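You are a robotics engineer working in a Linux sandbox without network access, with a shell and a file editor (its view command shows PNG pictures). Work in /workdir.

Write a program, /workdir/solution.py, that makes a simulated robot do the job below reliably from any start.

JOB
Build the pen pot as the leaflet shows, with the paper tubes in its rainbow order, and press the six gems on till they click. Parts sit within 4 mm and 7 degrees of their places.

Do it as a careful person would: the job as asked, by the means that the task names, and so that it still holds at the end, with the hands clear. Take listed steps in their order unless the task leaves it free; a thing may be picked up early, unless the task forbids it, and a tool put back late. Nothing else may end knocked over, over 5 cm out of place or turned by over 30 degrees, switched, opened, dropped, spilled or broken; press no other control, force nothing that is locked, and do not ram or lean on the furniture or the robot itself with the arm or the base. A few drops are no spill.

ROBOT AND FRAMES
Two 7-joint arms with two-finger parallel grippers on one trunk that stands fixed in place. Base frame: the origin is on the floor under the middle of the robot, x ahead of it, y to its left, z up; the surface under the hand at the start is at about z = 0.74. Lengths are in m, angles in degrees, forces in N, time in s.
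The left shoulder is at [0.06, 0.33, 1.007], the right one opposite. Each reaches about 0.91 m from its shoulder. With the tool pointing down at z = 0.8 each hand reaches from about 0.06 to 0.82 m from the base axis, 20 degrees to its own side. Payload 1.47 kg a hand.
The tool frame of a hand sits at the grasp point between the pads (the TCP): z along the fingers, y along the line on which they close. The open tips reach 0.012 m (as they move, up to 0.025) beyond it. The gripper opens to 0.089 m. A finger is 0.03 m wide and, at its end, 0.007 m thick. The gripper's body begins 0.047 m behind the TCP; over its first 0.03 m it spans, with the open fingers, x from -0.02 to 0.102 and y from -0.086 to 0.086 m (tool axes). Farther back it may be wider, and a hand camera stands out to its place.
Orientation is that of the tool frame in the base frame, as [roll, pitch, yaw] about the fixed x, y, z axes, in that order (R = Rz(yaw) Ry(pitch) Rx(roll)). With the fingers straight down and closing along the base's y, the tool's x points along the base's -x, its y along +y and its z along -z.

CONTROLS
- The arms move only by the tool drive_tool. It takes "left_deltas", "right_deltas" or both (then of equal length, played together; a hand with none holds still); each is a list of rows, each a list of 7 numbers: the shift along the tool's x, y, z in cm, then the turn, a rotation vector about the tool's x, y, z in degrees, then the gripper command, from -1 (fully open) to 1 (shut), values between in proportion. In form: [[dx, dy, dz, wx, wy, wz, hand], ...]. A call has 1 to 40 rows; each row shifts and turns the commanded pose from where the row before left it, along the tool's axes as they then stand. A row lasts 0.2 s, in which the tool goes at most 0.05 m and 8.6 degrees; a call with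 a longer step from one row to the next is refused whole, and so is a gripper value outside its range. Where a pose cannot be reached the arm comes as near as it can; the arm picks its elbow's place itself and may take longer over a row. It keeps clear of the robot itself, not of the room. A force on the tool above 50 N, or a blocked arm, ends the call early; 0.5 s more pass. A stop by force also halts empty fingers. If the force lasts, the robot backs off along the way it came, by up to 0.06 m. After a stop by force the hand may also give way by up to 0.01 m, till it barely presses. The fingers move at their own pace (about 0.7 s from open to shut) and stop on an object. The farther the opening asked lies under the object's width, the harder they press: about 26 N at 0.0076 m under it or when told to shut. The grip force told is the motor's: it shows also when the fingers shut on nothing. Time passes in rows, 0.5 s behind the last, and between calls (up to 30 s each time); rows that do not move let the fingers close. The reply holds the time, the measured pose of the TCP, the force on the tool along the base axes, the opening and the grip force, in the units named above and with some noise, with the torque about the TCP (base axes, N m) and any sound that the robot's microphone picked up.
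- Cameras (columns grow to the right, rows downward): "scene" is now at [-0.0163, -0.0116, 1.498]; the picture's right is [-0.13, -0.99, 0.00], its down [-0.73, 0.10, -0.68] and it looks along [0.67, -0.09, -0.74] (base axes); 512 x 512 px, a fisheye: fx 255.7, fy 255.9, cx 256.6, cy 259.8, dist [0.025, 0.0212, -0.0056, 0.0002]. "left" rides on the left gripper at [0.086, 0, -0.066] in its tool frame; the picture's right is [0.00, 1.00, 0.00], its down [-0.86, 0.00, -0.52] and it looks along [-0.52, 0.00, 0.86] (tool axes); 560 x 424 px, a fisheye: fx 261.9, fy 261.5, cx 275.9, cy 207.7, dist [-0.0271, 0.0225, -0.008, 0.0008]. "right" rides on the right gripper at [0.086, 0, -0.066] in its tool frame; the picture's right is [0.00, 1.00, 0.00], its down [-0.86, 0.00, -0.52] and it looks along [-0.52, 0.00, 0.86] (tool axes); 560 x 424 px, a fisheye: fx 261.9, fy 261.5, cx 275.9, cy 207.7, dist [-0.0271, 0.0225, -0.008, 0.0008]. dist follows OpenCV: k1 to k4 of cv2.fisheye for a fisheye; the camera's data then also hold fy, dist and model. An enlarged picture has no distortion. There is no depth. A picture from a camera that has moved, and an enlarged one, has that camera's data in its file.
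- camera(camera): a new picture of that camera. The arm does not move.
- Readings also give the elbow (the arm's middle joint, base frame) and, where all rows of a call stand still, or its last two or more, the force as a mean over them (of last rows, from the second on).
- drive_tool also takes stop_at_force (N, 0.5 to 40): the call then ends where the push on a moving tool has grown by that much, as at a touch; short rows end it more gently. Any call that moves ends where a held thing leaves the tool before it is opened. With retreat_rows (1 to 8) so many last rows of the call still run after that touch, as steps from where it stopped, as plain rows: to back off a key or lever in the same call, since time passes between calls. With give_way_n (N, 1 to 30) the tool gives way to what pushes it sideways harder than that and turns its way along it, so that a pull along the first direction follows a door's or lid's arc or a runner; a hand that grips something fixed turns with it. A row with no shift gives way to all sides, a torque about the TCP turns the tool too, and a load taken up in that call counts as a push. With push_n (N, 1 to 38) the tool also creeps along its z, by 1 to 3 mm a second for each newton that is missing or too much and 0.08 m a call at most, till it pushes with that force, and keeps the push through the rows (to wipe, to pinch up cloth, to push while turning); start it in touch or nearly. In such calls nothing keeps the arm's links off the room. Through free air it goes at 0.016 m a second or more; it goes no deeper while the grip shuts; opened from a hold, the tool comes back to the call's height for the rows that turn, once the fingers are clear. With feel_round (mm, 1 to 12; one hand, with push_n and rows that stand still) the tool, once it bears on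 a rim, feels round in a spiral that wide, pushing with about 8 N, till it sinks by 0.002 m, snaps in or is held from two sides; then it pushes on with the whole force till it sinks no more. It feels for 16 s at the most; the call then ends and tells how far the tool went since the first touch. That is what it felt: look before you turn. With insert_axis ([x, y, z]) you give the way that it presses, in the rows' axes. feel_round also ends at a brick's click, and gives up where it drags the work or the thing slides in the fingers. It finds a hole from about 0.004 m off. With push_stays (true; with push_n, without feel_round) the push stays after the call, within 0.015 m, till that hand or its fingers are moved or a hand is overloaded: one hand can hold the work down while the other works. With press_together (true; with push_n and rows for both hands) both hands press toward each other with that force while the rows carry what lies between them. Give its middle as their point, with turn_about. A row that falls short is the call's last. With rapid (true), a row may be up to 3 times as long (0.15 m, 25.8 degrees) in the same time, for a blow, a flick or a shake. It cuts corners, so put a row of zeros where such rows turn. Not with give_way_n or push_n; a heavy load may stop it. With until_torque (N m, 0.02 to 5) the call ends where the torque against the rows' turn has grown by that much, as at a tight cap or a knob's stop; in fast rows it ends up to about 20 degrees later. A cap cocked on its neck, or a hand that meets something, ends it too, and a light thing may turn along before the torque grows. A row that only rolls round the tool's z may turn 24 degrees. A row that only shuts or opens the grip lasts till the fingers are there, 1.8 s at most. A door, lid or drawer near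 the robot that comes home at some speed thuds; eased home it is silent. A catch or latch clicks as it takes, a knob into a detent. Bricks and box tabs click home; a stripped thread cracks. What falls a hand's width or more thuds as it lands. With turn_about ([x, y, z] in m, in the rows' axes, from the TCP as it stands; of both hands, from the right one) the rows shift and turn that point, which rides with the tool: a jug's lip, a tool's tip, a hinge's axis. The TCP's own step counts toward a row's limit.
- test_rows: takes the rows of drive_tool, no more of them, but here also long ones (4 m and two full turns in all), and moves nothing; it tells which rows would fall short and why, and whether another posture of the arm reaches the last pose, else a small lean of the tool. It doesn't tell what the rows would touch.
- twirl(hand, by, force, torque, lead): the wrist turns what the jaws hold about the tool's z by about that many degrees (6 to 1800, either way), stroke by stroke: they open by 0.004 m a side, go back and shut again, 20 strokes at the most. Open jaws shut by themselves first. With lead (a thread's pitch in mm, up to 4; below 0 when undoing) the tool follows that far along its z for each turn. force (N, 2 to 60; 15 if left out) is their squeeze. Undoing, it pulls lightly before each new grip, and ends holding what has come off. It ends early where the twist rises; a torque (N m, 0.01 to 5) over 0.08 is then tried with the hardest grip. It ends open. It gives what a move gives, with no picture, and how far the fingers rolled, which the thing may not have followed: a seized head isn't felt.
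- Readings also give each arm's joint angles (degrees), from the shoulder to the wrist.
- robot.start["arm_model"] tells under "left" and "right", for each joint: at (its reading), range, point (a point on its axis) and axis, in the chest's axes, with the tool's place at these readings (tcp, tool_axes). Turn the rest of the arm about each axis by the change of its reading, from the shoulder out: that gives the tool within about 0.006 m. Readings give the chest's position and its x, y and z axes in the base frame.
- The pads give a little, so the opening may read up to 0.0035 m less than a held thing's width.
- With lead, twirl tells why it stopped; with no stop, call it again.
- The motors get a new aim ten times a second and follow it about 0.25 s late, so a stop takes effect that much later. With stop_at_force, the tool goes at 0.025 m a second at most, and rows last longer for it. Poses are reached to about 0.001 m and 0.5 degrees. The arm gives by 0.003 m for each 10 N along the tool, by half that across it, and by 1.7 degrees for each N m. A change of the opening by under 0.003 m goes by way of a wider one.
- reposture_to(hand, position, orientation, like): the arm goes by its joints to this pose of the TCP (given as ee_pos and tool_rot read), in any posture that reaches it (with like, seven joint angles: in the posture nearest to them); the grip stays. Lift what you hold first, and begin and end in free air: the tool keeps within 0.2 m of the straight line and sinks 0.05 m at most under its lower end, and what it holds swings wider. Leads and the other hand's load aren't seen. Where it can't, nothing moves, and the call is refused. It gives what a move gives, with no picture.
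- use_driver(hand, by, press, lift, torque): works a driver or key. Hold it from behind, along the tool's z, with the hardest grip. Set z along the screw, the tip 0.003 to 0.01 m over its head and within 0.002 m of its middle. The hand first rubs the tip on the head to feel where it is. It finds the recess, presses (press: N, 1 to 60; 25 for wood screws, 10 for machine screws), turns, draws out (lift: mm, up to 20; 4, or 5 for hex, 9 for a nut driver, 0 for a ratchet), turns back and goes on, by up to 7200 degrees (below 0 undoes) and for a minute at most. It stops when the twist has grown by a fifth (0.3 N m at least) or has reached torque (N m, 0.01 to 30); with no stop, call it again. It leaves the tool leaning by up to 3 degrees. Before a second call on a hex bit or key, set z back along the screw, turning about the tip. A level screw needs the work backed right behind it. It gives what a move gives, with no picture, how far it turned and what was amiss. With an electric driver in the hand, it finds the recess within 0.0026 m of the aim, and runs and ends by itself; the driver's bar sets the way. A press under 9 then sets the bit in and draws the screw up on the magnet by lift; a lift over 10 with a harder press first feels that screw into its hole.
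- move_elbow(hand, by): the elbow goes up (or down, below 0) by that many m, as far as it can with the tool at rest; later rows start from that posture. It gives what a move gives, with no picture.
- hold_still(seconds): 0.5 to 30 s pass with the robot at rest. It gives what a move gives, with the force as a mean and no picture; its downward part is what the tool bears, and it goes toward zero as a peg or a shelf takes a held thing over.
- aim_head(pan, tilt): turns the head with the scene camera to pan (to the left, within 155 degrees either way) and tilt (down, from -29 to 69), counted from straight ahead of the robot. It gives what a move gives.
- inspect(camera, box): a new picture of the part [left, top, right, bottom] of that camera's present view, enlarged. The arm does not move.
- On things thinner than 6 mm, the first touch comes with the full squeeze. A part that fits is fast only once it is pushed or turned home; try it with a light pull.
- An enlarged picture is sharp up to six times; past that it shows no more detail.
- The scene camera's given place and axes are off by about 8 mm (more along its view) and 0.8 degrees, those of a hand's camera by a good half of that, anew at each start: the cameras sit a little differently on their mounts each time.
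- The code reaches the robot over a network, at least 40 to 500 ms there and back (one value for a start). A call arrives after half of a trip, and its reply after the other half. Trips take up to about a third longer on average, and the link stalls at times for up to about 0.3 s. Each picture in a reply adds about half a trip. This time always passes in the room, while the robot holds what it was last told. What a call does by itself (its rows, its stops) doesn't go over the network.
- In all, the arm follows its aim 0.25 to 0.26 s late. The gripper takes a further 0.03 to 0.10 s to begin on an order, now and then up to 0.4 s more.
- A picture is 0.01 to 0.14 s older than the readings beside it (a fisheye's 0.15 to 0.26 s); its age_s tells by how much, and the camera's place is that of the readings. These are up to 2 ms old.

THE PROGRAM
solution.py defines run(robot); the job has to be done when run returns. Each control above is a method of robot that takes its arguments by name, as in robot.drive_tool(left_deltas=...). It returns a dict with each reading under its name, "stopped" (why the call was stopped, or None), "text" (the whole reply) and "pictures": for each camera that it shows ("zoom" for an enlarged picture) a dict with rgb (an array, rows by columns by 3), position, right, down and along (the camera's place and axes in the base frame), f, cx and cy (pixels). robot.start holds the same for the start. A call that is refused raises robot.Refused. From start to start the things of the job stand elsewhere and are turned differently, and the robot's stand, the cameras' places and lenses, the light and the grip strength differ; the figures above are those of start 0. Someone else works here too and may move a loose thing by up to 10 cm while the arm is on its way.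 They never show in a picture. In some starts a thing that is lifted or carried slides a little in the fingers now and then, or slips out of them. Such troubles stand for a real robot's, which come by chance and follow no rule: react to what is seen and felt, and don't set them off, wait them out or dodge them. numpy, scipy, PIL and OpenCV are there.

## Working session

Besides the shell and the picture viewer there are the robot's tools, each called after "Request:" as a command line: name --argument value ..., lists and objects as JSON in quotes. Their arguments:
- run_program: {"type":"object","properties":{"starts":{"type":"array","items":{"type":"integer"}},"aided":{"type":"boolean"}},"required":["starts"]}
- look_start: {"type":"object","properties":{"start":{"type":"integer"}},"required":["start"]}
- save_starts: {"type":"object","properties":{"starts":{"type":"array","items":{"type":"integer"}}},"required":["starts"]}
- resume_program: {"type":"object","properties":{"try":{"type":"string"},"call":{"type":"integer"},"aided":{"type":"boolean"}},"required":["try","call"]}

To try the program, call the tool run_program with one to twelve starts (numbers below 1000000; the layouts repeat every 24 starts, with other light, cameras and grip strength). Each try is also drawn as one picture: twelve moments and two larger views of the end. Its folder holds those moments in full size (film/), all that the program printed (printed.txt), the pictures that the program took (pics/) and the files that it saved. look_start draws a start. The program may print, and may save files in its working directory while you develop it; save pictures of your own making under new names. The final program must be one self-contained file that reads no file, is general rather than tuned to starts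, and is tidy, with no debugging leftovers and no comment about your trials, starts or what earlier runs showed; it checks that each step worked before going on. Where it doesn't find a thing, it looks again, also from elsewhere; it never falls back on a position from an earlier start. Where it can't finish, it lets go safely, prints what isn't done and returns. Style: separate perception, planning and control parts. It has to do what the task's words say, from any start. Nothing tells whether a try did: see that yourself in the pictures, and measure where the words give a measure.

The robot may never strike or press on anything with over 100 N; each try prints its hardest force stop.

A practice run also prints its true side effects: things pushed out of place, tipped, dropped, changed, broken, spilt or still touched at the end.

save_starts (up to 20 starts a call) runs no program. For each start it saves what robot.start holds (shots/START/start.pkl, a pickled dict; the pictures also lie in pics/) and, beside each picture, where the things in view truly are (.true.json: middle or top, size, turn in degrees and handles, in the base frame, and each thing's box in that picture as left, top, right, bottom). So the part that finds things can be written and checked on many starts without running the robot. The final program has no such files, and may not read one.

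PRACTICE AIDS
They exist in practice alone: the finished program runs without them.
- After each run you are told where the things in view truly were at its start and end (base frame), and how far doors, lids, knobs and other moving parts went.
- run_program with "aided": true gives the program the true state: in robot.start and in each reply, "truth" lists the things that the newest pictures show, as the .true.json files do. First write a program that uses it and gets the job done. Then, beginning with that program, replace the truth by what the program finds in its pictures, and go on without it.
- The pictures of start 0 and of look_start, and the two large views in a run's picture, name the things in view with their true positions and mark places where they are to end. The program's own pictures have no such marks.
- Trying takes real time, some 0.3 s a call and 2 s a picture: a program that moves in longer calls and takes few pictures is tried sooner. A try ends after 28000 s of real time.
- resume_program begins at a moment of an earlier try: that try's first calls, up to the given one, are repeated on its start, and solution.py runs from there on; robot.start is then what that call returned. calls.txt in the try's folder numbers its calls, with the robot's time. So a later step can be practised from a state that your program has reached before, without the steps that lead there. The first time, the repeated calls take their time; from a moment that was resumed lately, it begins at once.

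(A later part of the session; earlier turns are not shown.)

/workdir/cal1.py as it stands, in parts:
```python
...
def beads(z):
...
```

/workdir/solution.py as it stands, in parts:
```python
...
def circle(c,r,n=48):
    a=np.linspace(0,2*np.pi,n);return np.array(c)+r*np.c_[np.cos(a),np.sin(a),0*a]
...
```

View /workdir/v/b.png

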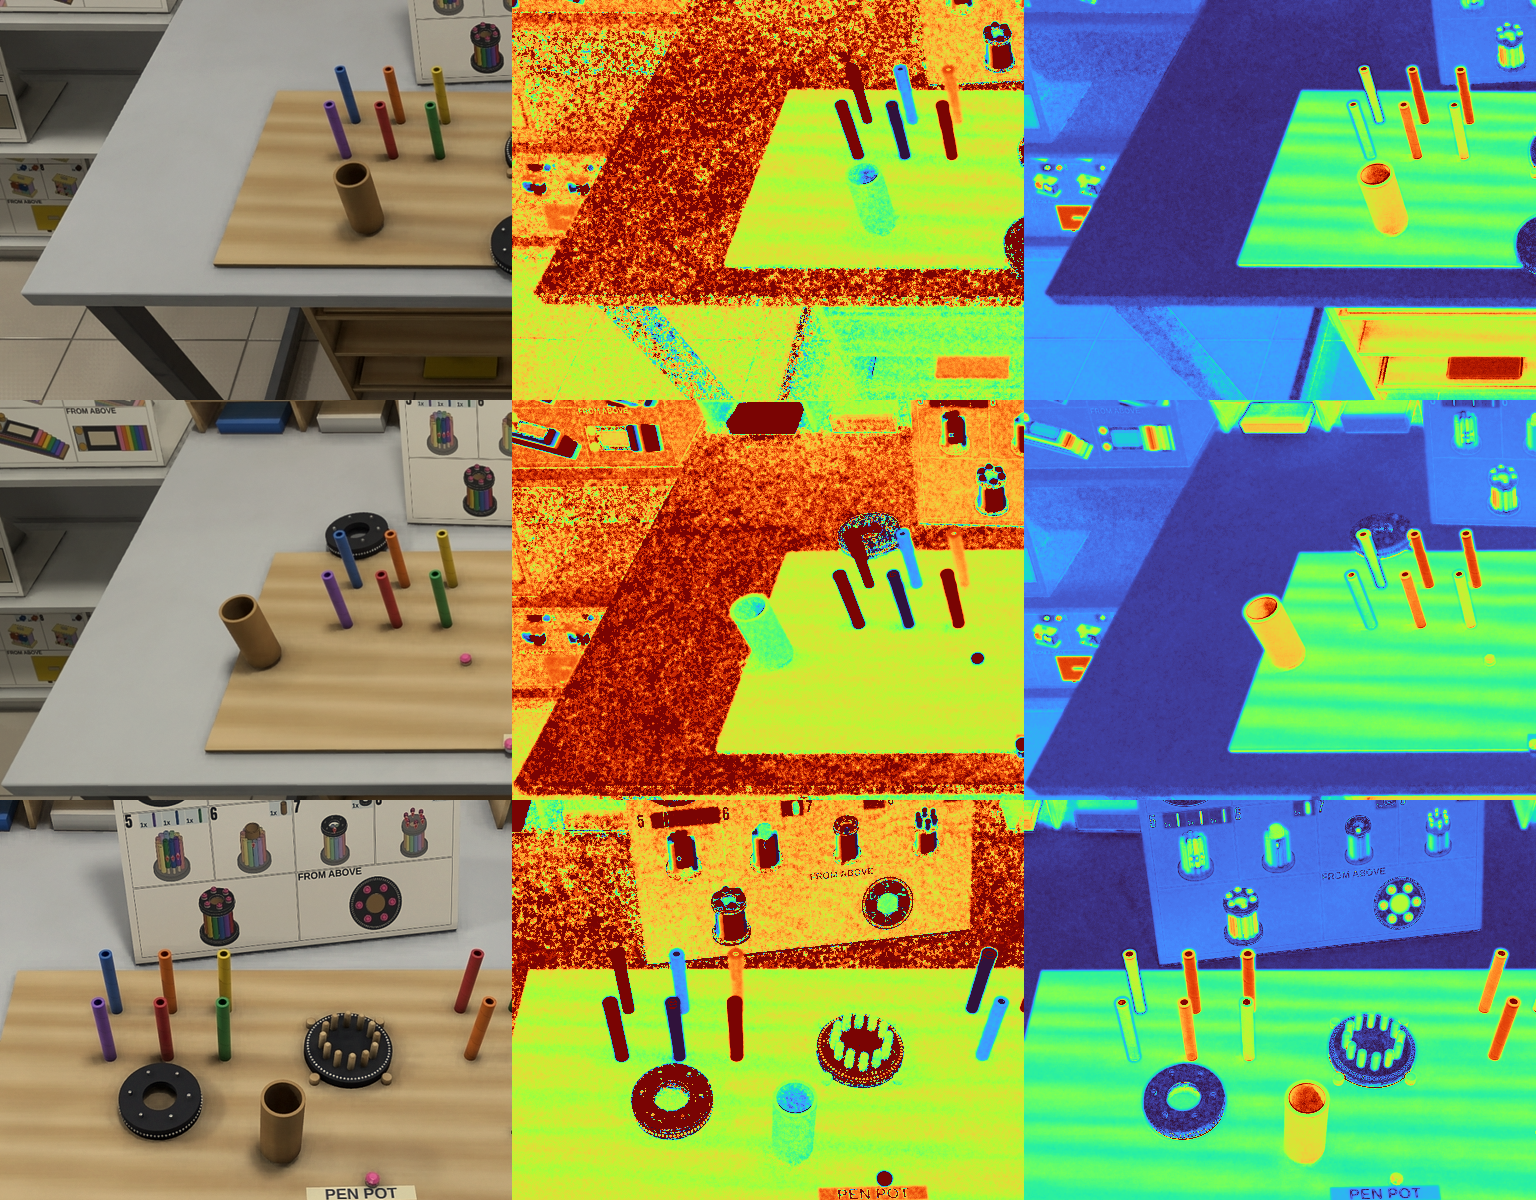

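```bash
cd /workdir && cat > src/a_kit.py <<'EOF'
"""Build the pen pot: twelve paper tubes in rainbow order, the liner, the collar and six gems.

The head camera finds the parts, the hand cameras measure them. Every part is looked at before it is
gripped, again in the hand, and once more in its place. Lengths are in m and angles in degrees.

Sections: geometry, the kit, perception, planning, control, the job.
"""
import math
from dataclasses import dataclass, field, replace
from functools import cached_property, lru_cache

import cv2
import numpy as np
from scipy.optimize import least_squares
from scipy.spatial.transform import Rotation

# ======================================================================================================
# Geometry
# ======================================================================================================

UP = np.array([0.0, 0.0, 1.0])


def unit(v):
    return v / (np.linalg.norm(v, axis=-1, keepdims=True) + 1e-12)


def dot(a, b):
    return np.sum(a * b, axis=-1, keepdims=True)


def wrap(angle, period=360):
    return (angle + period / 2) % period - period / 2


def turn(axis, angle):
    return Rotation.from_rotvec(np.asarray(axis, float) * angle, degrees=True).as_matrix()


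def turn_between(R, S):
    """The rotation vector that takes orientation R to S, in R's own axes."""
    return Rotation.from_matrix(R.T @ S).as_rotvec(degrees=True)


def heading(v):
    return np.degrees(np.arctan2(v[..., 1], v[..., 0]))


def toward(angle):
    a = np.radians(angle)
    return np.stack([np.cos(a), np.sin(a), np.zeros_like(a)], -1)


def apart(a, b):
    """Distance as seen from above."""
    return np.linalg.norm((a - b)[..., :2], axis=-1)


def ring(radius, height=0.0, count=48):
    return radius * toward(np.arange(count) * 360 / count) + height * UP


def tipped_to(axis):
    """The least rotation that takes the vertical to this axis."""
    hinge = np.cross(UP, axis)
    hinge = unit(hinge) if np.linalg.norm(hinge) > 1e-9 else (0, 1, 0)
    return turn(hinge, math.degrees(math.acos(np.clip(axis[2], -1, 1))))


class Pose:
    """A place and an orientation; called with points, it maps them out of its own frame."""

    def __init__(self, p=(0, 0, 0), R=np.eye(3)):
        self.p, self.R = np.array(p, float), np.array(R, float)

    def __call__(self, points):
        return np.asarray(points, float) @ self.R.T + self.p

    def __matmul__(self, other):
        return Pose(self(other.p), self.R @ other.R)

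    def inverse(self):
        return Pose(-self.p @ self.R, self.R.T)

    def shifted(self, by):
        return Pose(self.p + by, self.R)

    def nudged(self, step, axes=np.eye(3), pivot=None):
        """Shifted by step[:3] along the axes and turned by step[3:] about them."""
        pivot = self.p if pivot is None else pivot
        spin = turn(axes @ step[3:], 1)
        return Pose(pivot + spin @ (self.p - pivot) + axes @ step[:3], spin @ self.R)

    @property
    def axis(self):
        return self.R[:, 2]

    @property
    def tilt(self):
        return math.degrees(math.acos(np.clip(self.R[2, 2], -1, 1)))


# ======================================================================================================
# The kit
# ======================================================================================================

@dataclass(frozen=True)
class Kind:
    """A round part. Its frame has the origin in the middle of its foot and z along its axis."""
    name: str
    radius: float
    height: float
    bore: float
    profile: tuple  # (radius, height) of the circles that bound its coloured surface

    @cached_property
    def surface(self):
        return np.vstack([ring(r, h) for r, h in self.profile])

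    @cached_property
    def hull(self):
        return np.vstack([ring(self.radius, h, 16) for h in (0, self.height)])


TUBE = Kind("tube", 0.007, 0.095, 0.00415, ((0.007, 0), (0.007, 0.095)))
LINER = Kind("liner", 0.0215, 0.094, 0.018, ((0.019, 0), (0.0215, 0.004), (0.0215, 0.094)))
COLLAR = Kind("collar", 0.04375, 0.019, 0.0184, ((0.04375, 0), (0.04375, 0.019)))
GEM = Kind("gem", 0.007, 0.012, 0.0, ((0.0071, 0.0058), (0.0071, 0.0078), (0.0037, 0.012)))

RAINBOW = ("red", "orange", "yellow", "green", "blue", "purple")
FIRST_PEG = -90  # the leaflet starts with red on the right and goes anticlockwise; a stud lines up with it

# Heights are above the mat.
MAT_THICKNESS = 0.008
BASE_RADIUS, BASE_HEIGHT = 0.050, 0.012
BEAD_CIRCLE, BEAD_HEIGHT, BEAD_COUNT = 0.046, 0.0134, 72
PEG_CIRCLE, PEG_HEIGHT = 0.0296, 0.036
RING_HEIGHT = BASE_HEIGHT + TUBE.height
COLLAR_SEAT = RING_HEIGHT - 0.011
STUD_CIRCLE, STUD_HEIGHT = 0.0315, 0.0045
POT_HEIGHT = COLLAR_SEAT + COLLAR.height + GEM.height
STUDS = ring(STUD_CIRCLE, COLLAR.height, 6)


@dataclass(eq=False)
class Part:
    kind: Kind
    colour: str
    pose: Pose
    score: float = 0.0  # how well the picture bears it out, 0 to 1

    @property
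    def middle(self):
        return self.pose((0, 0, self.kind.height / 2))

    @property
    def top(self):
        return self.pose((0, 0, self.kind.height))

    @property
    def lowest(self):
        return self.pose(self.kind.hull)[:, 2].min()

    @property
    def stands(self):
        return self.pose.tilt < 20

    def at(self, pose):
        return replace(self, pose=pose)

    def __str__(self):
        return f"{self.colour} tube" if self.kind is TUBE else self.kind.name


def resting(kind, colour, middle, axis, score=0.0):
    return Part(kind, colour, Pose(middle - axis * kind.height / 2, tipped_to(axis)), score)


@dataclass
class Leaflet:
    """The leaning board behind the work. Its frame lies at its foot, with x into it and y along it."""
    foot: Pose
    half_width: float
    SLOPE, HEIGHT = math.tan(math.radians(26)), 0.28

    def clearance(self, points):
        x, y, z = np.moveaxis(self.foot.inverse()(points), -1, 0)
        before = (z * self.SLOPE - x) / math.hypot(1, self.SLOPE)
        return np.maximum(np.maximum(before, np.abs(y) - self.half_width), z - self.HEIGHT)

    def hides(self, eye, point):
        return self.clearance(np.linspace(point, eye, 200)).min() < -0.002


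class Trouble(Exception):
    """A step did not work."""

EOF
cat > src/b_perception.py <<'EOF'

# ======================================================================================================
# Perception
# ======================================================================================================

MAT_RGB = np.array([178.0, 150.0, 108.0])  # pictures are balanced so that the mat has this colour
HUES = {  # hue, its half range, least and most saturation
    "red": (356, 14, 0.45, 2), "orange": (22, 7, 0.58, 2), "yellow": (50, 9, 0.55, 2),
    "green": (135, 40, 0.30, 2), "blue": (213, 25, 0.35, 2), "purple": (270, 25, 0.25, 2),
    "pink": (324, 19, 0.28, 2), "brown": (31, 7, 0.55, 2), "cream": (42, 25, 0.09, 0.28),
}
LYING = toward(np.arange(0, 180, 5.0))


def ramp(x, middle, width):
    return np.clip((x - middle) / width + 0.5, 0, 1)


def blurred(image, sigma):
    return cv2.GaussianBlur(image, (0, 0), sigma)


def sample(image, pixels, outside=0.0):
    """The image's values at an array of sub-pixel places."""
    flat = pixels.reshape(-1, 2).astype(np.float32)
    block = np.vstack([flat, np.zeros((-len(flat) % 1024, 2), np.float32)]).reshape(-1, 1024, 2)
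    values = cv2.remap(image, block, None, cv2.INTER_LINEAR, borderValue=(outside,) * 3)
    return values.reshape(-1, *image.shape[2:])[:len(flat)].reshape(pixels.shape[:-1] + image.shape[2:])


class View:
    """An undistorted picture and the pose of the camera that took it."""

    def __init__(self, rgb, camera, focal, centre, tool=None):
        self.rgb, self.camera, self.focal, self.centre = rgb, camera, focal, np.array(centre, float)
        self.tool = tool
        self._shares = {}

    def project(self, points):
        local = (np.asarray(points) - self.camera.p) @ self.camera.R
        return self.centre + self.focal * local[..., :2] / np.maximum(local[..., 2:], 1e-3)

    def on_level(self, pixels, z):
        flat = (np.asarray(pixels) - self.centre) / self.focal
        rays = np.concatenate([flat, np.ones_like(flat[..., :1])], -1) @ self.camera.R.T
        return self.camera.p + rays * (z - self.camera.p[2]) / np.minimum(rays[..., 2:], -1e-3)

    def scale(self, point):
        """Pixels a metre at this point."""
        return self.focal / max((point - self.camera.p) @ self.camera.axis, 1e-3)

    def shows(self, pixels):
        return np.all((pixels >= 0) & (pixels <= np.array(self.rgb.shape[1::-1]) - 1), axis=-1)

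    @cached_property
    def hsv(self):
        return cv2.split(cv2.cvtColor(blurred(self.rgb, 0.8), cv2.COLOR_RGB2HSV))

    def share(self, colour):
        """How far each pixel has this colour, 0 to 1."""
        if colour not in self._shares:
            hue, saturation, value = self.hsv
            if colour == "black":
                share = ramp(-value, -85, 30) * ramp(-saturation * value, -22, 10)
            else:
                middle, spread, least, most = HUES[colour]
                share = (ramp(-np.abs(wrap(hue - middle)), -spread, spread / 2) * ramp(saturation, least, 0.08)
                         * ramp(-saturation, -most, 0.08) * ramp(saturation * value, 12, 8))
            self._shares[colour] = share.astype(np.float32)
        return self._shares[colour]

    def spots(self, colour, spacing):
        """Pixels of this colour, on a grid."""
        step = max(1, int(spacing))
        return np.argwhere(self.share(colour)[::step, ::step] > 0.4)[:, ::-1] * float(step)


def stitch(views, corners, focal):
    """One picture from several enlargements of the same camera, just wide enough for the corners."""
    pixels = View(None, views[0].camera, focal, (0, 0)).project(corners)
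    centre, size = -pixels.min(0), np.ptp(pixels, axis=0).astype(int)
    whole = np.zeros((size[1], size[0], 3), np.float32)
    for view in sorted(views, key=lambda v: v.focal):
        k = focal / view.focal
        warp = np.column_stack([k * np.eye(2), centre - k * view.centre])
        cv2.warpAffine(view.rgb, warp, tuple(map(int, size)), whole, borderMode=cv2.BORDER_TRANSPARENT)
    return View(whole, views[0].camera, focal, centre)


def white_balance(view, base):
    """Gains that give the mat round the base its standard colour."""
    pixels = view.project(base + np.vstack([ring(r, 0, 90) for r in (0.065, 0.075, 0.085)]))
    colours = sample(view.rgb, pixels[view.shows(pixels)])
    brightness = colours.sum(axis=1)
    return (MAT_RGB / np.median(colours[brightness >= np.median(brightness)], axis=0)).astype(np.float32)


# ---------------------------------------------- Finding -----------------------------------------------

def best_of(scores, places, least, spacing, count=8):
    """Indices of the highest scores that keep their distance from each other."""
    chosen, scores = [], scores.copy()
    while len(chosen) < count and len(scores) and scores.max() > least:
        chosen.append(int(scores.argmax()))
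        scores[apart(places, places[chosen[-1]]) < spacing] = -1
    return chosen


def find_discs(view, level, inside, outside):
    """Places on a level where the picture is black at the offsets inside and not at those outside."""
    black = view.share("black")
    scale = view.scale(view.on_level(np.array(black.shape[::-1]) / 2, level))
    spots = view.spots("black", 0.008 * scale)
    cells = np.round(view.on_level(spots, level)[:, None, :2] / 0.008 + ring(4, 0, 8)[:, :2]).reshape(-1, 2)
    cells = np.unique(cells[np.abs(cells).max(axis=1) < 150], axis=0)
    if not len(cells):
        return []

    def contrast(places):
        return (sample(black, view.project(places[:, None] + inside)).mean(axis=1)
                - sum(sample(black, view.project(places[:, None] + band), 0.5).mean(axis=1) for band in outside))

    places = np.column_stack([cells * 0.008, np.full(len(cells), level)])
    fine = np.mgrid[-6:7, -6:7, :1].reshape(3, -1).T * 0.001
    found = []
    for i in best_of(contrast(places), places, 0.1, 0.04):
        scores = contrast(places[i] + fine)
        found.append((float(scores.max()), places[i] + fine[scores >= scores.max() - 0.02].mean(axis=0)))
    return sorted(found, key=lambda f: -f[0])


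def find_base(view, mat):
    """The middle of the base at mat level: a black disc with a ring of pale pegs; None if not seen."""
    inside = np.vstack([ring(0.041, 0, 24), ring(0.006, 0, 6), ring(0.0485, 0, 24)])
    pegs = ring(PEG_CIRCLE, PEG_HEIGHT - BASE_HEIGHT - 0.006, 60)
    rated = []
    for score, place in find_discs(view, mat + BASE_HEIGHT, inside, [ring(0.059, -0.004, 32)]):
        middle = sample(view.share("black"), view.project(place + ring(0.004, 0, 8))).mean()
        pale = 1 - sample(view.share("black"), view.project(place + pegs), 1.0).mean()
        if score > 0.35 and middle > 0.3 and pale > 0.25:
            rated.append((score, place - BASE_HEIGHT * UP))
    return rated[0][1] if rated else None


def find_collars(view, mat):
    inside = np.vstack([ring(0.023, 0, 16), ring(0.031, 0, 20), ring(0.040, 0, 32)])
    hole = np.vstack([ring(0.007, -0.004, 8), ring(0.002, -0.004, 3)])
    discs = find_discs(view, mat + COLLAR.height, inside, [ring(0.054, -0.009, 32), hole])
    return [Part(COLLAR, "black", Pose(place - COLLAR.height * UP), score) for score, place in discs]


def rod_contrast(view, kind, colour, middles, axes):
    """How much better the colour fills the outline of each cylinder than the band round it."""
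    sight = unit(middles - view.camera.p)
    side = unit(np.cross(axes, sight))
    along = np.cross(sight, side)
    bulge = np.cross(axes, side)
    bulge *= np.sign(dot(bulge, along))
    half, r, gap = axes * kind.height / 2, kind.radius, 0.003
    inside = [half * s + side * r * t for s in np.linspace(-1, 1, 7) for t in (-0.65, 0, 0.65)]
    inside += [(half + bulge * r * 0.75) * s for s in (-1, -1, 1, 1)]
    flanks = [half * s + side * (r + gap) * t for s in np.linspace(-0.9, 0.9, 5) for t in (-1, 1)]
    ends = [(half + bulge * r + along * gap * t) * s for s in (-1, 1) for t in (0.7, 2)]

    def mean(offsets):
        return sample(view.share(colour), view.project(middles + np.array(offsets))).mean(axis=0)

    return mean(inside) - 0.7 * mean(flanks) - 0.3 * mean(ends)


def find_rods(view, kind, colour, mat, axes):
    """Tubes or liners of this colour that rest on the mat with their axis along one of those given."""
    scale = view.scale(view.on_level(np.array(view.rgb.shape[1::-1]) / 2, mat + kind.height / 2))
    spots = view.spots(colour, max(0.002, kind.radius / 6) * scale)
    if not len(spots):
        return []
    middles, directions = [], []
    for axis in axes:
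        level = mat + kind.height / 2 * abs(axis[2]) + kind.radius * math.sqrt(max(0, 1 - axis[2] ** 2))
        places = view.on_level(spots, level)
        spine = places + np.multiply.outer(np.linspace(-0.45, 0.45, 5), axis * kind.height)[:, None]
        places = places[sample(view.share(colour), view.project(spine)).mean(axis=0) > 0.5]
        middles.append(places)
        directions.append(np.tile(axis, (len(places), 1)))
    middles, directions = np.vstack(middles), np.vstack(directions)
    if not len(middles):
        return []
    scores = np.concatenate([rod_contrast(view, kind, colour, middles[i:i + 20000], directions[i:i + 20000])
                             for i in range(0, len(middles), 20000)])
    return [resting(kind, colour, middles[i], directions[i], float(scores[i]))
            for i in best_of(scores, middles, 0.35, 2 * kind.radius)]


def find_gems(view, mat):
    """Pink patches, taken for standing gems and rated by how near their size is to a gem's."""
    _, _, stats, centres = cv2.connectedComponentsWithStats((view.share("pink") > 0.5).astype(np.uint8))
    gems = []
    for area, centre in zip(stats[1:, cv2.CC_STAT_AREA], centres[1:]):
        place = view.on_level(centre, mat + 0.008)
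        size = area / (2.7 * (GEM.radius * view.scale(place)) ** 2)
        if 0.04 < size < 4:
            gems.append(Part(GEM, "pink", Pose(place - 0.008 * UP), min(size, 1.0)))
    return sorted(gems, key=lambda gem: -gem.score)


def find_parts(view, kind, colour, mat):
    """Likely places of such parts, the best first; good to a few millimetres."""
    if kind is GEM:
        return find_gems(view, mat)
    if kind is COLLAR:
        return find_collars(view, mat)
    standing = find_rods(view, kind, colour, mat, [UP])
    lying = [replace(rod, score=rod.score - 0.1) for rod in find_rods(view, kind, colour, mat, LYING)]
    return sorted(standing + lying, key=lambda rod: -rod.score)


def find_leaflet(view, base):
    """The leaflet, from the lower edge of the cream patch behind the base; None if not seen."""
    cell = 0.002
    grid = np.moveaxis(np.mgrid[0.08:0.45:cell, -0.5:0.5:cell, :1], 0, -1)[:, :, 0] + base - MAT_THICKNESS * UP
    cream = (blurred(sample(view.share("cream"), view.project(grid)), 1) > 0.5).astype(np.uint8)
    cream = cv2.morphologyEx(cream, cv2.MORPH_OPEN, np.ones((5, 5), np.uint8))
    count, labels, stats, _ = cv2.connectedComponentsWithStats(cream)
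    large = [i for i in range(1, count) if stats[i, cv2.CC_STAT_AREA] * cell ** 2 > 0.004]
    if not large:
        return None
    hull = cv2.approxPolyDP(cv2.convexHull(cv2.findNonZero(np.isin(labels, large).astype(np.uint8))), 3, True)
    corners = grid[hull[:, 0, 1], hull[:, 0, 0]]
    edges = [(a, b) for a, b in zip(corners, np.roll(corners, 1, axis=0))
             if 0.3 < abs(a[1] - b[1]) < 0.6 and abs(a[0] - b[0]) < 0.5 * abs(a[1] - b[1])]
    if not edges:
        return None
    a, b = min(edges, key=lambda edge: edge[0][0] + edge[1][0])
    facing = turn(UP, wrap(heading(a - b) - 90, 180))
    return Leaflet(Pose((a + b) / 2 - 0.005 * facing[:, 0], facing), apart(a, b) / 2 + 0.015)


# --------------------------------------------- Measuring ----------------------------------------------

def glints(view, size, point):
    """Pixels of the pale grey dots, of about this size, that lie on black: beads and studs."""
    sigma = 0.28 * size * view.scale(point)
    grey = np.minimum(view.rgb.min(axis=2), 130)
    peak = blurred(grey, sigma) - blurred(grey, 2.8 * sigma)
    window = np.ones((2 * int(1.5 * sigma) + 1,) * 2, np.uint8)
    _, saturation, _ = view.hsv
    rows, columns = np.nonzero((peak == cv2.dilate(peak, window)) & (peak > 5) & (saturation < 0.3)
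                               & (blurred(view.share("black"), 4 * sigma) > 0.3))
    pixels = np.column_stack([columns, rows]).astype(float)
    if len(pixels):
        for step in np.eye(2):
            before, here, after = (sample(peak, pixels + k * step) for k in (-1, 0, 1))
            pixels += np.outer(np.clip(0.5 * (before - after) / (before - 2 * here + after - 1e-9), -1, 1), step)
    return pixels


def find_beads(view, near):
    """Pixels of the beads round the base's rim, and the middle of their circle."""
    pixels = glints(view, 0.003, near)
    places = view.on_level(pixels, near[2] + BEAD_HEIGHT)
    trials = near + np.mgrid[-20:21, -20:21, :1].reshape(3, -1).T * 0.0015
    distances = apart(trials[:, None], places[None])
    radii = BEAD_CIRCLE * np.linspace(0.94, 1.06, 7)
    hits = np.abs(distances - radii[:, None, None]) < 0.0016
    radius, trial = np.unravel_index(hits.sum(axis=2).argmax(), hits.shape[:2])
    return pixels[hits[radius, trial]], trials[trial]


def peg_phase(view, base):
    """Direction of the pegs, within their spacing, from the pale dots they make on the black base."""
    angles = np.arange(360.0)
    tips = view.project(base + PEG_CIRCLE * toward(angles) + (PEG_HEIGHT - 0.002) * UP)
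    return np.sum(sample(view.hsv[2], tips) * np.exp(12j * np.radians(angles)))


def calibrate(shots, mounts, base):
    """Fit the hand cameras' mounts and the base's pose to the beads.

    shots holds (side, view, bead pixels). Returns the mounts, the pose and the typical misfit.
    """
    sides = sorted(mounts)
    spread = np.r_[np.tile([0.006] * 3 + [0.8] * 3, len(sides)), 0.02, 0.02, 0.005, 2.0]
    phase = np.degrees(np.angle(sum(peg_phase(view, find_beads(view, base)[1]) for _, view, _ in shots))) / 12

    def unpack(x):
        step = x * spread
        fitted = {side: mounts[side].nudged(step[6 * i:6 * i + 6]) for i, side in enumerate(sides)}
        return fitted, base + step[-4:-1], phase + step[-1]

    def misfit(x, by_angle):
        fitted, middle, angle = unpack(x)
        errors = []
        for side, view, pixels in shots:
            seen = View(None, view.tool @ fitted[side], view.focal, view.centre)
            places = seen.on_level(pixels, middle[2] + BEAD_HEIGHT) - middle
            errors.append(np.hypot(places[:, 0], places[:, 1]) - BEAD_CIRCLE)
            if by_angle:
                errors.append(BEAD_CIRCLE * np.radians(wrap(heading(places) - angle, 360 / BEAD_COUNT)))
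        return np.r_[np.concatenate(errors) / 0.0003, x]

    fit = least_squares(misfit, np.zeros(len(spread)), loss="soft_l1", args=(False,))
    fit = least_squares(misfit, fit.x, loss="cauchy", args=(True,))
    fitted, middle, angle = unpack(fit.x)
    return fitted, Pose(middle, turn(UP, angle)), 0.0003 * np.median(np.abs(fit.fun))


def outline(view, part):
    """Points of the part, in its own frame, where the view should show an edge, and the edges' normals."""
    kind, pose = part.kind, part.pose
    hull = cv2.convexHull(view.project(pose(kind.surface)).astype(np.float32), returnPoints=False)
    loops = [kind.surface[hull.ravel()]]
    eye = pose.inverse()(view.camera.p)
    for end, facing in ((0, -eye[2]), (kind.height, eye[2] - kind.height)):
        if kind.bore and facing > 0.35 * math.hypot(eye[0], eye[1]):
            loops += [ring(kind.bore, end), ring(kind.radius, end)]
    points, normals = [], []
    for loop in loops:
        loop = np.vstack([loop, loop[:1]])
        way = np.r_[0, np.cumsum(np.linalg.norm(np.diff(view.project(pose(loop)), axis=0), axis=1))]
        stations = np.linspace(0, way[-1], 72, endpoint=False)
        spaced = np.column_stack([np.interp(stations, way, column) for column in loop.T])
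        pixels = view.project(pose(spaced))
        tangents = unit(np.roll(pixels, -1, axis=0) - np.roll(pixels, 1, axis=0))
        points.append(spaced)
        normals.append(tangents[:, ::-1] * (1, -1))
    points, normals = np.vstack(points), np.vstack(normals)
    pixels = view.project(pose(points))
    seen = view.shows(pixels)
    if kind is GEM and eye[2] < kind.profile[0][1]:
        seen &= points[:, 2] > kind.profile[0][1] + 1e-4
    return points[seen], normals[seen]


def edge_image(view, part):
    """The picture in which the part's outline stands out best, scaled so that a clear edge is a step of 1."""
    if part.kind is GEM:
        red, green, blue = np.moveaxis(view.rgb, 2, 0)
        image = (np.minimum(red - green, 2.5 * (blue - green)).clip(-10, 60) / 25)[..., None].repeat(3, 2) / 1.7
    else:
        image = np.sqrt(view.rgb) / 1.5
    return blurred(image.astype(np.float32), 1.0)


def edge_strength(image, pixels, normals):
    step = sample(image, pixels + 1.5 * normals, np.nan) - sample(image, pixels - 1.5 * normals, np.nan)
    return np.nan_to_num(np.linalg.norm(step, axis=-1))


def nearest_edges(image, pixels, normals, span):
    """For each point, the way along its normal to the clearest edge near it, and that edge's strength."""
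    ways = np.arange(-math.ceil(span) - 1, math.ceil(span) + 1.1, 0.5)
    strength = edge_strength(image, pixels[:, None] + ways[:, None] * normals[:, None], normals[:, None])
    crest = (strength[:, 1:-1] >= strength[:, :-2]) & (strength[:, 1:-1] > strength[:, 2:])
    best = (np.sqrt(strength[:, 1:-1]) * crest * np.exp(-0.5 * (ways[1:-1] / span) ** 2)).argmax(axis=1)
    rows = np.arange(len(best))
    before, here, after = (strength[rows, best + k] for k in range(3))
    fine = np.clip(0.5 * (before - after) / (before - 2 * here + after - 1e-9), -1, 1)
    return ways[best + 1] + 0.5 * fine, here * crest[rows, best]


def edge_support(view, image, part):
    """The share of the part's outline along which the picture has an edge."""
    points, normals = outline(view, part)
    if len(points) < 20:
        return 0.0
    tolerance = 0.7 + 0.0003 * view.scale(part.middle)
    ways, strength = nearest_edges(image, view.project(part.pose(points)), normals, 2 * tolerance)
    return float(np.mean(ramp(strength, 0.3, 0.3) * (np.abs(ways) < tolerance)))


def shift_onto_edges(view, image, part, steps):
    """The part after that one of the shifts which lays its outline on the most edges."""
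    points, normals = outline(view, part)
    if len(points) < 20:
        return part
    pixels = view.project(part.pose(points) + steps[:, None])
    scores = np.sqrt(np.minimum(edge_strength(image, pixels, normals), 2)).mean(axis=1)
    return part.at(part.pose.shifted(steps[scores.argmax()]))


def fit_outline(view, image, part, play, axes=np.eye(3), pivot=None, prior=None):
    """Fit the part's pose to the edges. It may leave the prior by about play: three shifts, three turns."""
    prior = prior or part.pose
    pivot = prior((0, 0, part.kind.height / 2)) if pivot is None else pivot
    play = np.maximum(play, 1e-6)
    spin = part.pose.R @ prior.R.T
    x = np.r_[(part.pose.p - pivot - spin @ (prior.p - pivot)) @ axes, turn_between(np.eye(3), spin) @ axes] / play
    scale = view.scale(part.middle)
    for span in (0.0015, 0.001, 0.0006, 0.0004):
        points, normals = outline(view, part)
        if len(points) < 20:
            break
        pixels = view.project(part.pose(points))
        ways, strength = nearest_edges(image, pixels, normals, 1 + span * scale)
        edges, trust = pixels + ways[:, None] * normals, ramp(strength, 0.3, 0.4)
        noise = 0.5 + 0.2 * span * scale

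        def misfit(x):
            errors = dot(view.project(prior.nudged(x * play, axes, pivot)(points)) - edges, normals)[:, 0] / noise
            return np.r_[0.4 * trust * np.sign(errors) * np.sqrt(np.log1p(errors ** 2)), x]

        x = least_squares(misfit, x, max_nfev=15).x
        part = part.at(prior.nudged(x * play, axes, pivot))
    return replace(part, score=edge_support(view, image, part))

EOF
cat > build.sh <<'EOF'
#!/bin/bash
# build.sh [extra dev files...] -> solution.py ; lib.py is the bare program
cd /workdir; cat src/[a-e]_*.py > lib.py; cat lib.py "$@" > solution.py
EOF
chmod +x build.sh; cat src/[a-e]_*.py > lib.py
cat > test_survey.py <<'EOF'
from lib import *
import pickle,time,sys
np.set_printoptions(precision=3,suppress=True,linewidth=170)
def asview(z,g=1): return View(z['rgb'].astype(np.float32)*g,Pose(z['position'],np.stack([z['right'],z['down'],z['along']],1)),z['f'],(z['cx'],z['cy']))
ims=[]
for s in (0,2,3,6,7,10,29,35):
    log=pickle.load(open(f'runs/008_start{s}/log.pkl','rb')); t0=time.time()
    corners=np.array([[x,y,z] for x in(.28,.95) for y in(-.62,.62) for z in(.74,.8)])
    v=stitch([asview(l[1]) for l in log[1:4]],corners,1000)
    v.rgb*=150/np.median(v.rgb[...,1][v.rgb[...,1]>0])
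    B=find_base(v,.748); g=white_balance(v,B); v=View(v.rgb*g,v.camera,v.focal,v.centre)
    L=find_leaflet(v,B); print(s,B,g,L and (L.foot.p-B,heading(L.foot.R[:,0]).round(1),round(L.half_width,3)))
    im=v.rgb.clip(0,255).astype(np.uint8)[:,:,::-1].copy()
    if L: cv2.polylines(im,[v.project(L.foot([[0,-L.half_width,0],[0,L.half_width,0],[L.HEIGHT*L.SLOPE,L.half_width,L.HEIGHT],[L.HEIGHT*L.SLOPE,-L.half_width,L.HEIGHT]])).astype(np.int32)],True,(0,255,0))
    out=''
    for k,c,n in [(TUBE,c,2) for c in RAINBOW]+[(LINER,'brown',1),(COLLAR,'black',1),(GEM,'pink',6)]:
        ps=[p for p in find_parts(v,k,c,.748) if -.25<p.middle[0]-B[0]<.3 and abs(p.middle[1]-B[1])<.6 and not(L and L.hides(v.camera.p,p.pose.p+.008*UP))]
        out+=f' {c}:'+','.join(f'{p.score:.2f}{"" if p.stands else "L"}' for p in ps[:n+2])
        for p in ps[:n]:
            cv2.polylines(im,[cv2.convexHull(v.project(p.pose(k.hull)).astype(np.int32))],True,(255,255,0))
    print('   ',out,round(time.time()-t0,1))
    ims.append(cv2.resize(im,(900,int(900*im.shape[0]/im.shape[1])),interpolation=cv2.INTER_AREA)[:410])
cv2.imwrite('v/b.png',np.vstack([np.hstack(ims[i:i+2]) for i in range(0,8,2)]))
EOF
python3 test_survey.py
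```

```text
0 [ 0.685 -0.086  0.748] [0.867 0.852 0.836] (array([ 0.156, -0.013, -0.008]), np.float64(1.9), np.float64(0.222))
     red:0.72,0.72,0.72L,0.67L orange:0.90,0.86L,0.78,0.73L yellow:0.75,0.63L,0.61L,0.58 green:0.58L,0.56,0.56L,0.54 blue:0.79,0.65L,0.63,0.62L purple:0.67L,0.67,0.55,0.51L brown:0.95,0.83L,0.58 black:0.60,0.23,0.23 pink:1.00,1.00,0.77,0.57,0.55,0.50,0.45,0.45 1.5
2 [ 0.65  -0.052  0.748] [0.938 0.938 0.853] (array([ 0.187,  0.068, -0.008]), np.float64(5.4), np.float64(0.228))
     red:0.74L,0.73,0.71,0.64L orange:0.95,0.95,0.79L,0.76L yellow:0.75,0.68,0.65L,0.64L green:0.54,0.53L,0.53,0.52L blue:0.73,0.67L,0.64,0.63L purple:0.73L,0.72,0.59,0.51 brown:0.76,0.55L,0.38 black:0.84,0.26,0.25 pink:1.00,0.76,0.51,0.51,0.45,0.42,0.41,0.37 1.1
3 [0.702 0.046 0.748] [0.94  0.915 0.839] (array([ 0.17 , -0.01 , -0.008]), np.float64(3.7), np.float64(0.217))
     red:0.81,0.69L,0.65,0.62L orange:0.94,0.90,0.74L,0.73L yellow:0.79,0.78,0.69L,0.63L green:0.65L,0.64,0.61,0.60L blue:0.81,0.70L,0.68,0.65L purple:0.78,0.70L,0.63,0.62L brown:0.89,0.76L,0.48 black:0.78,0.20,0.18 pink:1.00,1.00,0.67,0.51,0.44,0.43,0.40,0.28 1.3
6 [0.587 0.027 0.748] [0.955 0.96  0.886] (array([ 0.181,  0.008, -0.008]), np.float64(-1.7), np.float64(0.223))
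     red:0.73,0.64L,0.62L,0.62 orange:0.91,0.89,0.82L,0.78L yellow:0.80L,0.77,0.66,0.57L green:0.54,0.53,0.51L,0.45L blue:0.80,0.70L,0.63,0.63L purple:0.68,0.64L,0.53,0.47L brown:0.95,0.90L,0.51 black:0.31,0.20,0.19 pink:1.00,0.76,0.65,0.59,0.56,0.53,0.51,0.42 1.1
7 [ 0.546 -0.045  0.748] [1.087 1.003 0.87 ] (array([ 0.192, -0.015, -0.008]), np.float64(3.5), np.float64(0.226))
     red:0.81,0.79,0.73L,0.62L orange:0.96,0.90,0.79L,0.74L yellow:0.84,0.77,0.72L,0.63L green:0.67L,0.65,0.63,0.52 blue:0.85,0.81L,0.74L,0.73 purple:0.84,0.66,0.64,0.63L brown:0.87,0.66L,0.50 black:0.99,0.21 pink:1.00,1.00,0.87,0.79,0.61,0.57,0.48,0.21 1.2
10 [ 0.536 -0.105  0.748] [1.087 1.013 0.854] (array([ 0.183,  0.049, -0.008]), np.float64(9.1), np.float64(0.23))
     red:0.94,0.90,0.80L,0.65 orange:0.96,0.89,0.84L,0.81L yellow:0.86,0.78L,0.72,0.66 green:0.79,0.73,0.69L,0.59 blue:0.91,0.88,0.84L,0.75L purple:0.92,0.83,0.79L,0.69L brown:0.86,0.60L,0.41 black:0.97,0.22 pink:1.00,1.00,0.81,0.80,0.77,0.70,0.69,0.14 1.2
29 [0.684 0.041 0.748] [0.91  0.899 0.799] (array([ 0.188, -0.008, -0.008]), np.float64(12.4), np.float64(0.225))
     red:0.70,0.68L,0.61L,0.59 orange:0.94,0.89,0.74L,0.71L yellow:0.76,0.70,0.65L,0.62L green:0.56L,0.56,0.45L,0.44 blue:0.70,0.66L,0.64L,0.60 purple:0.64,0.64L,0.54,0.49L brown:0.90,0.85L,0.48 black:0.90,0.23,0.22 pink:1.00,0.70,0.69,0.56,0.53,0.52,0.45,0.45 1.2
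35 [ 0.586 -0.003  0.748] [1.061 1.032 0.939] (array([ 0.186,  0.02 , -0.008]), np.float64(8.1), np.float64(0.22))
     red:0.89,0.85,0.83L,0.74L orange:0.92,0.90,0.81L,0.73 yellow:0.96,0.91,0.88L,0.84L green:0.81,0.74L,0.72,0.63L blue:0.86,0.83,0.79L,0.75L purple:0.91,0.85L,0.83,0.78L brown:0.88,0.81L,0.49 black:0.95,0.28,0.28 pink:0.83,0.57,0.56,0.55,0.53,0.17,0.10,0.10 0.9Traceback (most recent call last):
  File "/workdir/test_survey.py", line 23, in <module>
    cv2.imwrite('v/b.png',np.vstack([np.hstack(ims[i:i+2]) for i in range(0,8,2)]))
                                     ~~~~~~~~~^^^^^^^^^^^^
    return _nx.concatenate(arrs, 1, dtype=dtype, casting=casting)
           ~~~~~~~~~~~~~~~^^^^^^^^^^^^^^^^^^^^^^^^^^^^^^^^^^^^^^^
ValueError: all the input array dimensions except for the concatenation axis must match exactly, but along dimension 0, the array at index 0 has size 312 and the array at index 1 has size 311
```

View /workdir/v/b.png

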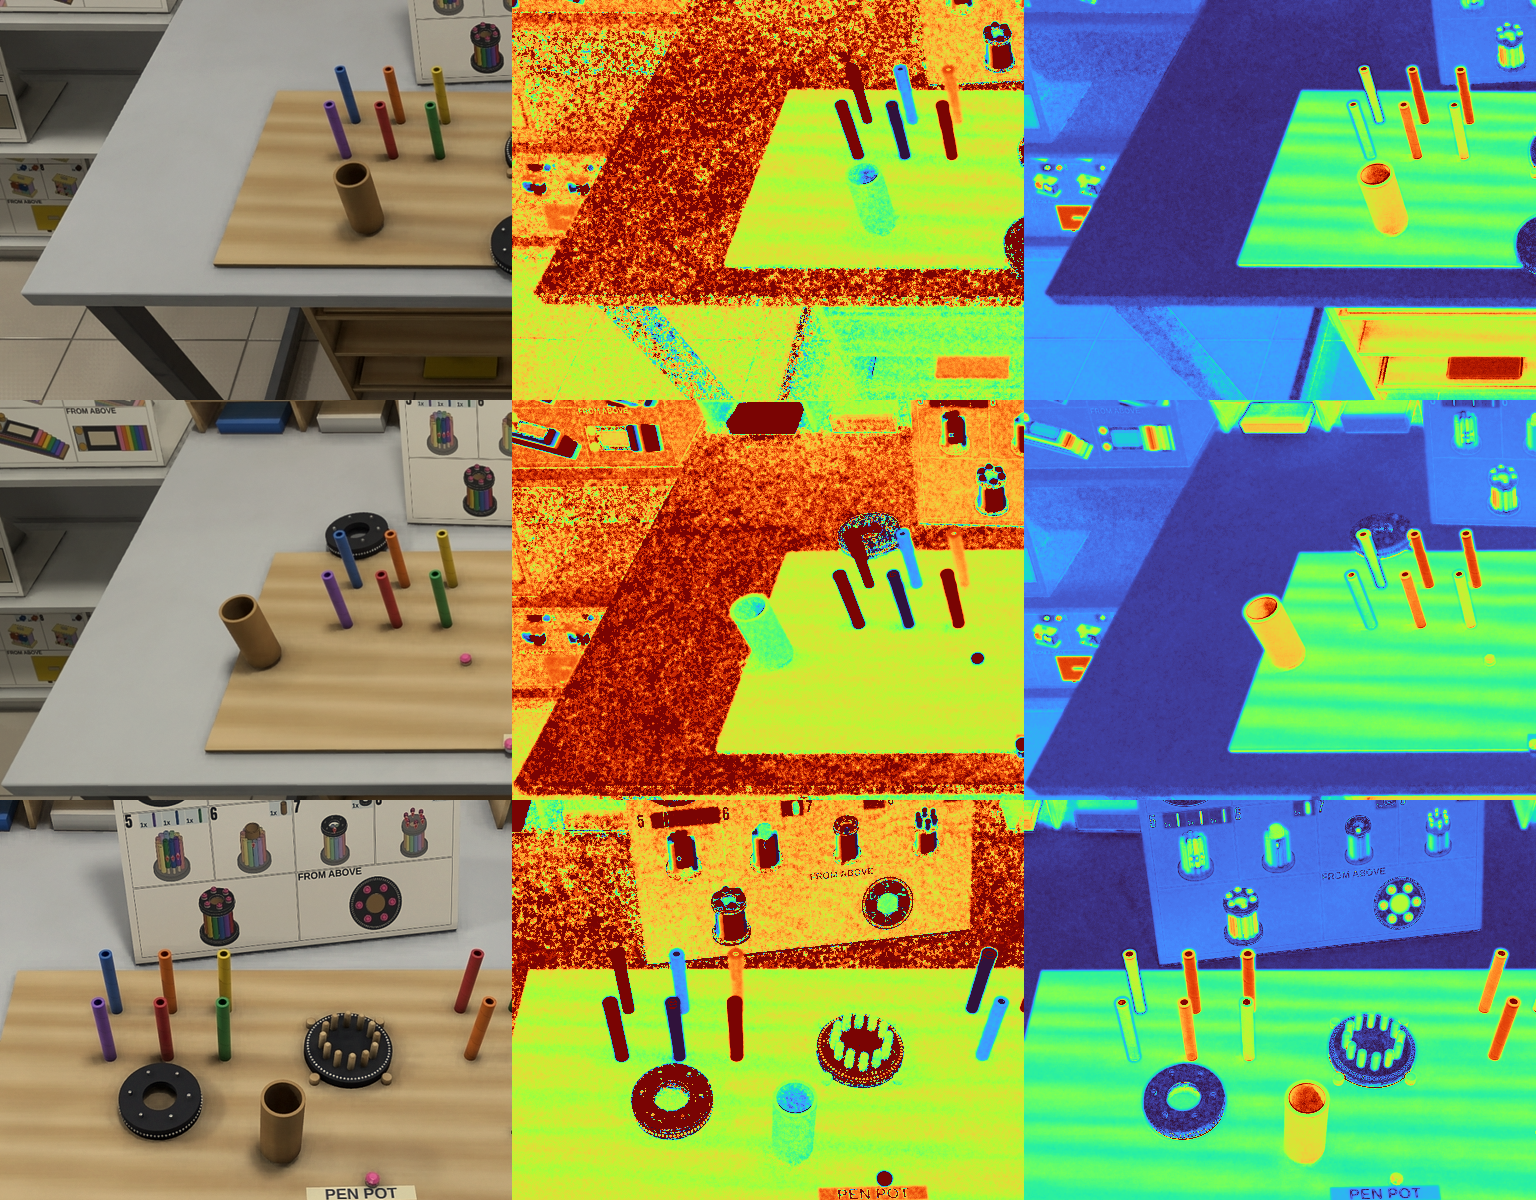

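```bash
cd /workdir && python3 - <<'EOF'
import re
p='src/b_perception.py';s=open(p).read()
old=s[s.index('def find_parts('):s.index('def find_leaflet(')]
new='''def distinct(view, parts):
    """The parts, best first, without those that only explain the same patch of the picture again."""
    kept, outlines = [], []
    for part in sorted(parts, key=lambda p: -p.score):
        spine = view.project(np.linspace(part.pose.p, part.top, 9))
        covered = [any(cv2.pointPolygonTest(o, tuple(pixel), False) >= 0 for o in outlines) for pixel in spine]
        if np.mean(covered) < 0.4:
            kept.append(part)
            outlines.append(cv2.convexHull(view.project(part.pose(part.kind.hull)).astype(np.float32)))
    return kept


def find_parts(view, kind, colour, mat):
    """Likely places of such parts, the best first; good to a few millimetres."""
    if kind is GEM:
        return find_gems(view, mat)
    if kind is COLLAR:
        return find_collars(view, mat)
    lying = [replace(rod, score=rod.score - 0.2) for rod in find_rods(view, kind, colour, mat, LYING)]
    return distinct(view, find_rods(view, kind, colour, mat, [UP]) + lying)


'''
s=s.replace(old,new).replace('for t in (-0.65, 0, 0.65)]','for t in (-0.5, 0, 0.5)]').replace('bulge * r * 0.75','bulge * r * 0.6')
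open(p,'w').write(s)
EOF
cat src/[a-e]_*.py > lib.py; sed -i 's/ims.append(cv2.resize.*/ims.append(cv2.resize(im,(1000,380),interpolation=cv2.INTER_AREA))/' test_survey.py; python3 test_survey.py | grep red:
```

```text
     red:0.85,0.82 orange:0.93,0.89 yellow:0.81,0.64 green:0.68,0.67 blue:0.88,0.74 purple:0.78,0.58 brown:0.94,0.40 black:0.60,0.23,0.23 pink:1.00,1.00,0.77,0.57,0.55,0.50,0.45,0.45 1.4
     red:0.87,0.85 orange:0.99,0.95 yellow:0.82,0.82 green:0.68,0.67 blue:0.88,0.82 purple:0.84,0.60 brown:0.88,0.36 black:0.84,0.26,0.25 pink:1.00,0.76,0.51,0.51,0.45,0.42,0.41,0.37 1.1
     red:0.93,0.74 orange:0.95,0.94 yellow:0.86,0.86 green:0.82,0.71 blue:0.92,0.84 purple:0.89,0.73 brown:0.90 black:0.78,0.20,0.18 pink:1.00,1.00,0.67,0.51,0.44,0.43,0.40,0.28 1.2
     red:0.89,0.75 orange:0.94,0.93 yellow:0.88,0.74 green:0.69,0.59 blue:0.93,0.76 purple:0.83,0.54 brown:0.97 black:0.31,0.20,0.19 pink:1.00,0.76,0.65,0.59,0.56,0.53,0.51,0.42 1.1
     red:0.94,0.93 orange:0.93,0.92 yellow:0.93,0.82 green:0.79,0.78 blue:1.00,0.90 purple:0.94,0.80 brown:0.92 black:0.99,0.21 pink:1.00,1.00,0.87,0.79,0.61,0.57,0.48,0.21 1.1
     red:1.00,0.96 orange:0.93,0.89 yellow:0.89,0.72 green:0.91,0.87 blue:1.00,0.99 purple:0.99,0.97 brown:0.82 black:0.97,0.22 pink:1.00,1.00,0.81,0.80,0.77,0.70,0.69,0.14 1.2
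     red:0.84,0.67 orange:0.96,0.96 yellow:0.84,0.78 green:0.64,0.38 blue:0.85,0.74 purple:0.79,0.56 brown:0.95 black:0.90,0.23,0.22 pink:1.00,0.70,0.69,0.56,0.53,0.52,0.45,0.45 1.2
     red:0.98,0.95 orange:0.95,0.92 yellow:0.99,0.98 green:0.97,0.83 blue:0.99,0.96 purple:0.99,0.96 brown:0.94,0.37 black:0.95,0.28,0.28 pink:0.83,0.57,0.56,0.55,0.53,0.17,0.10,0.10 0.9
```

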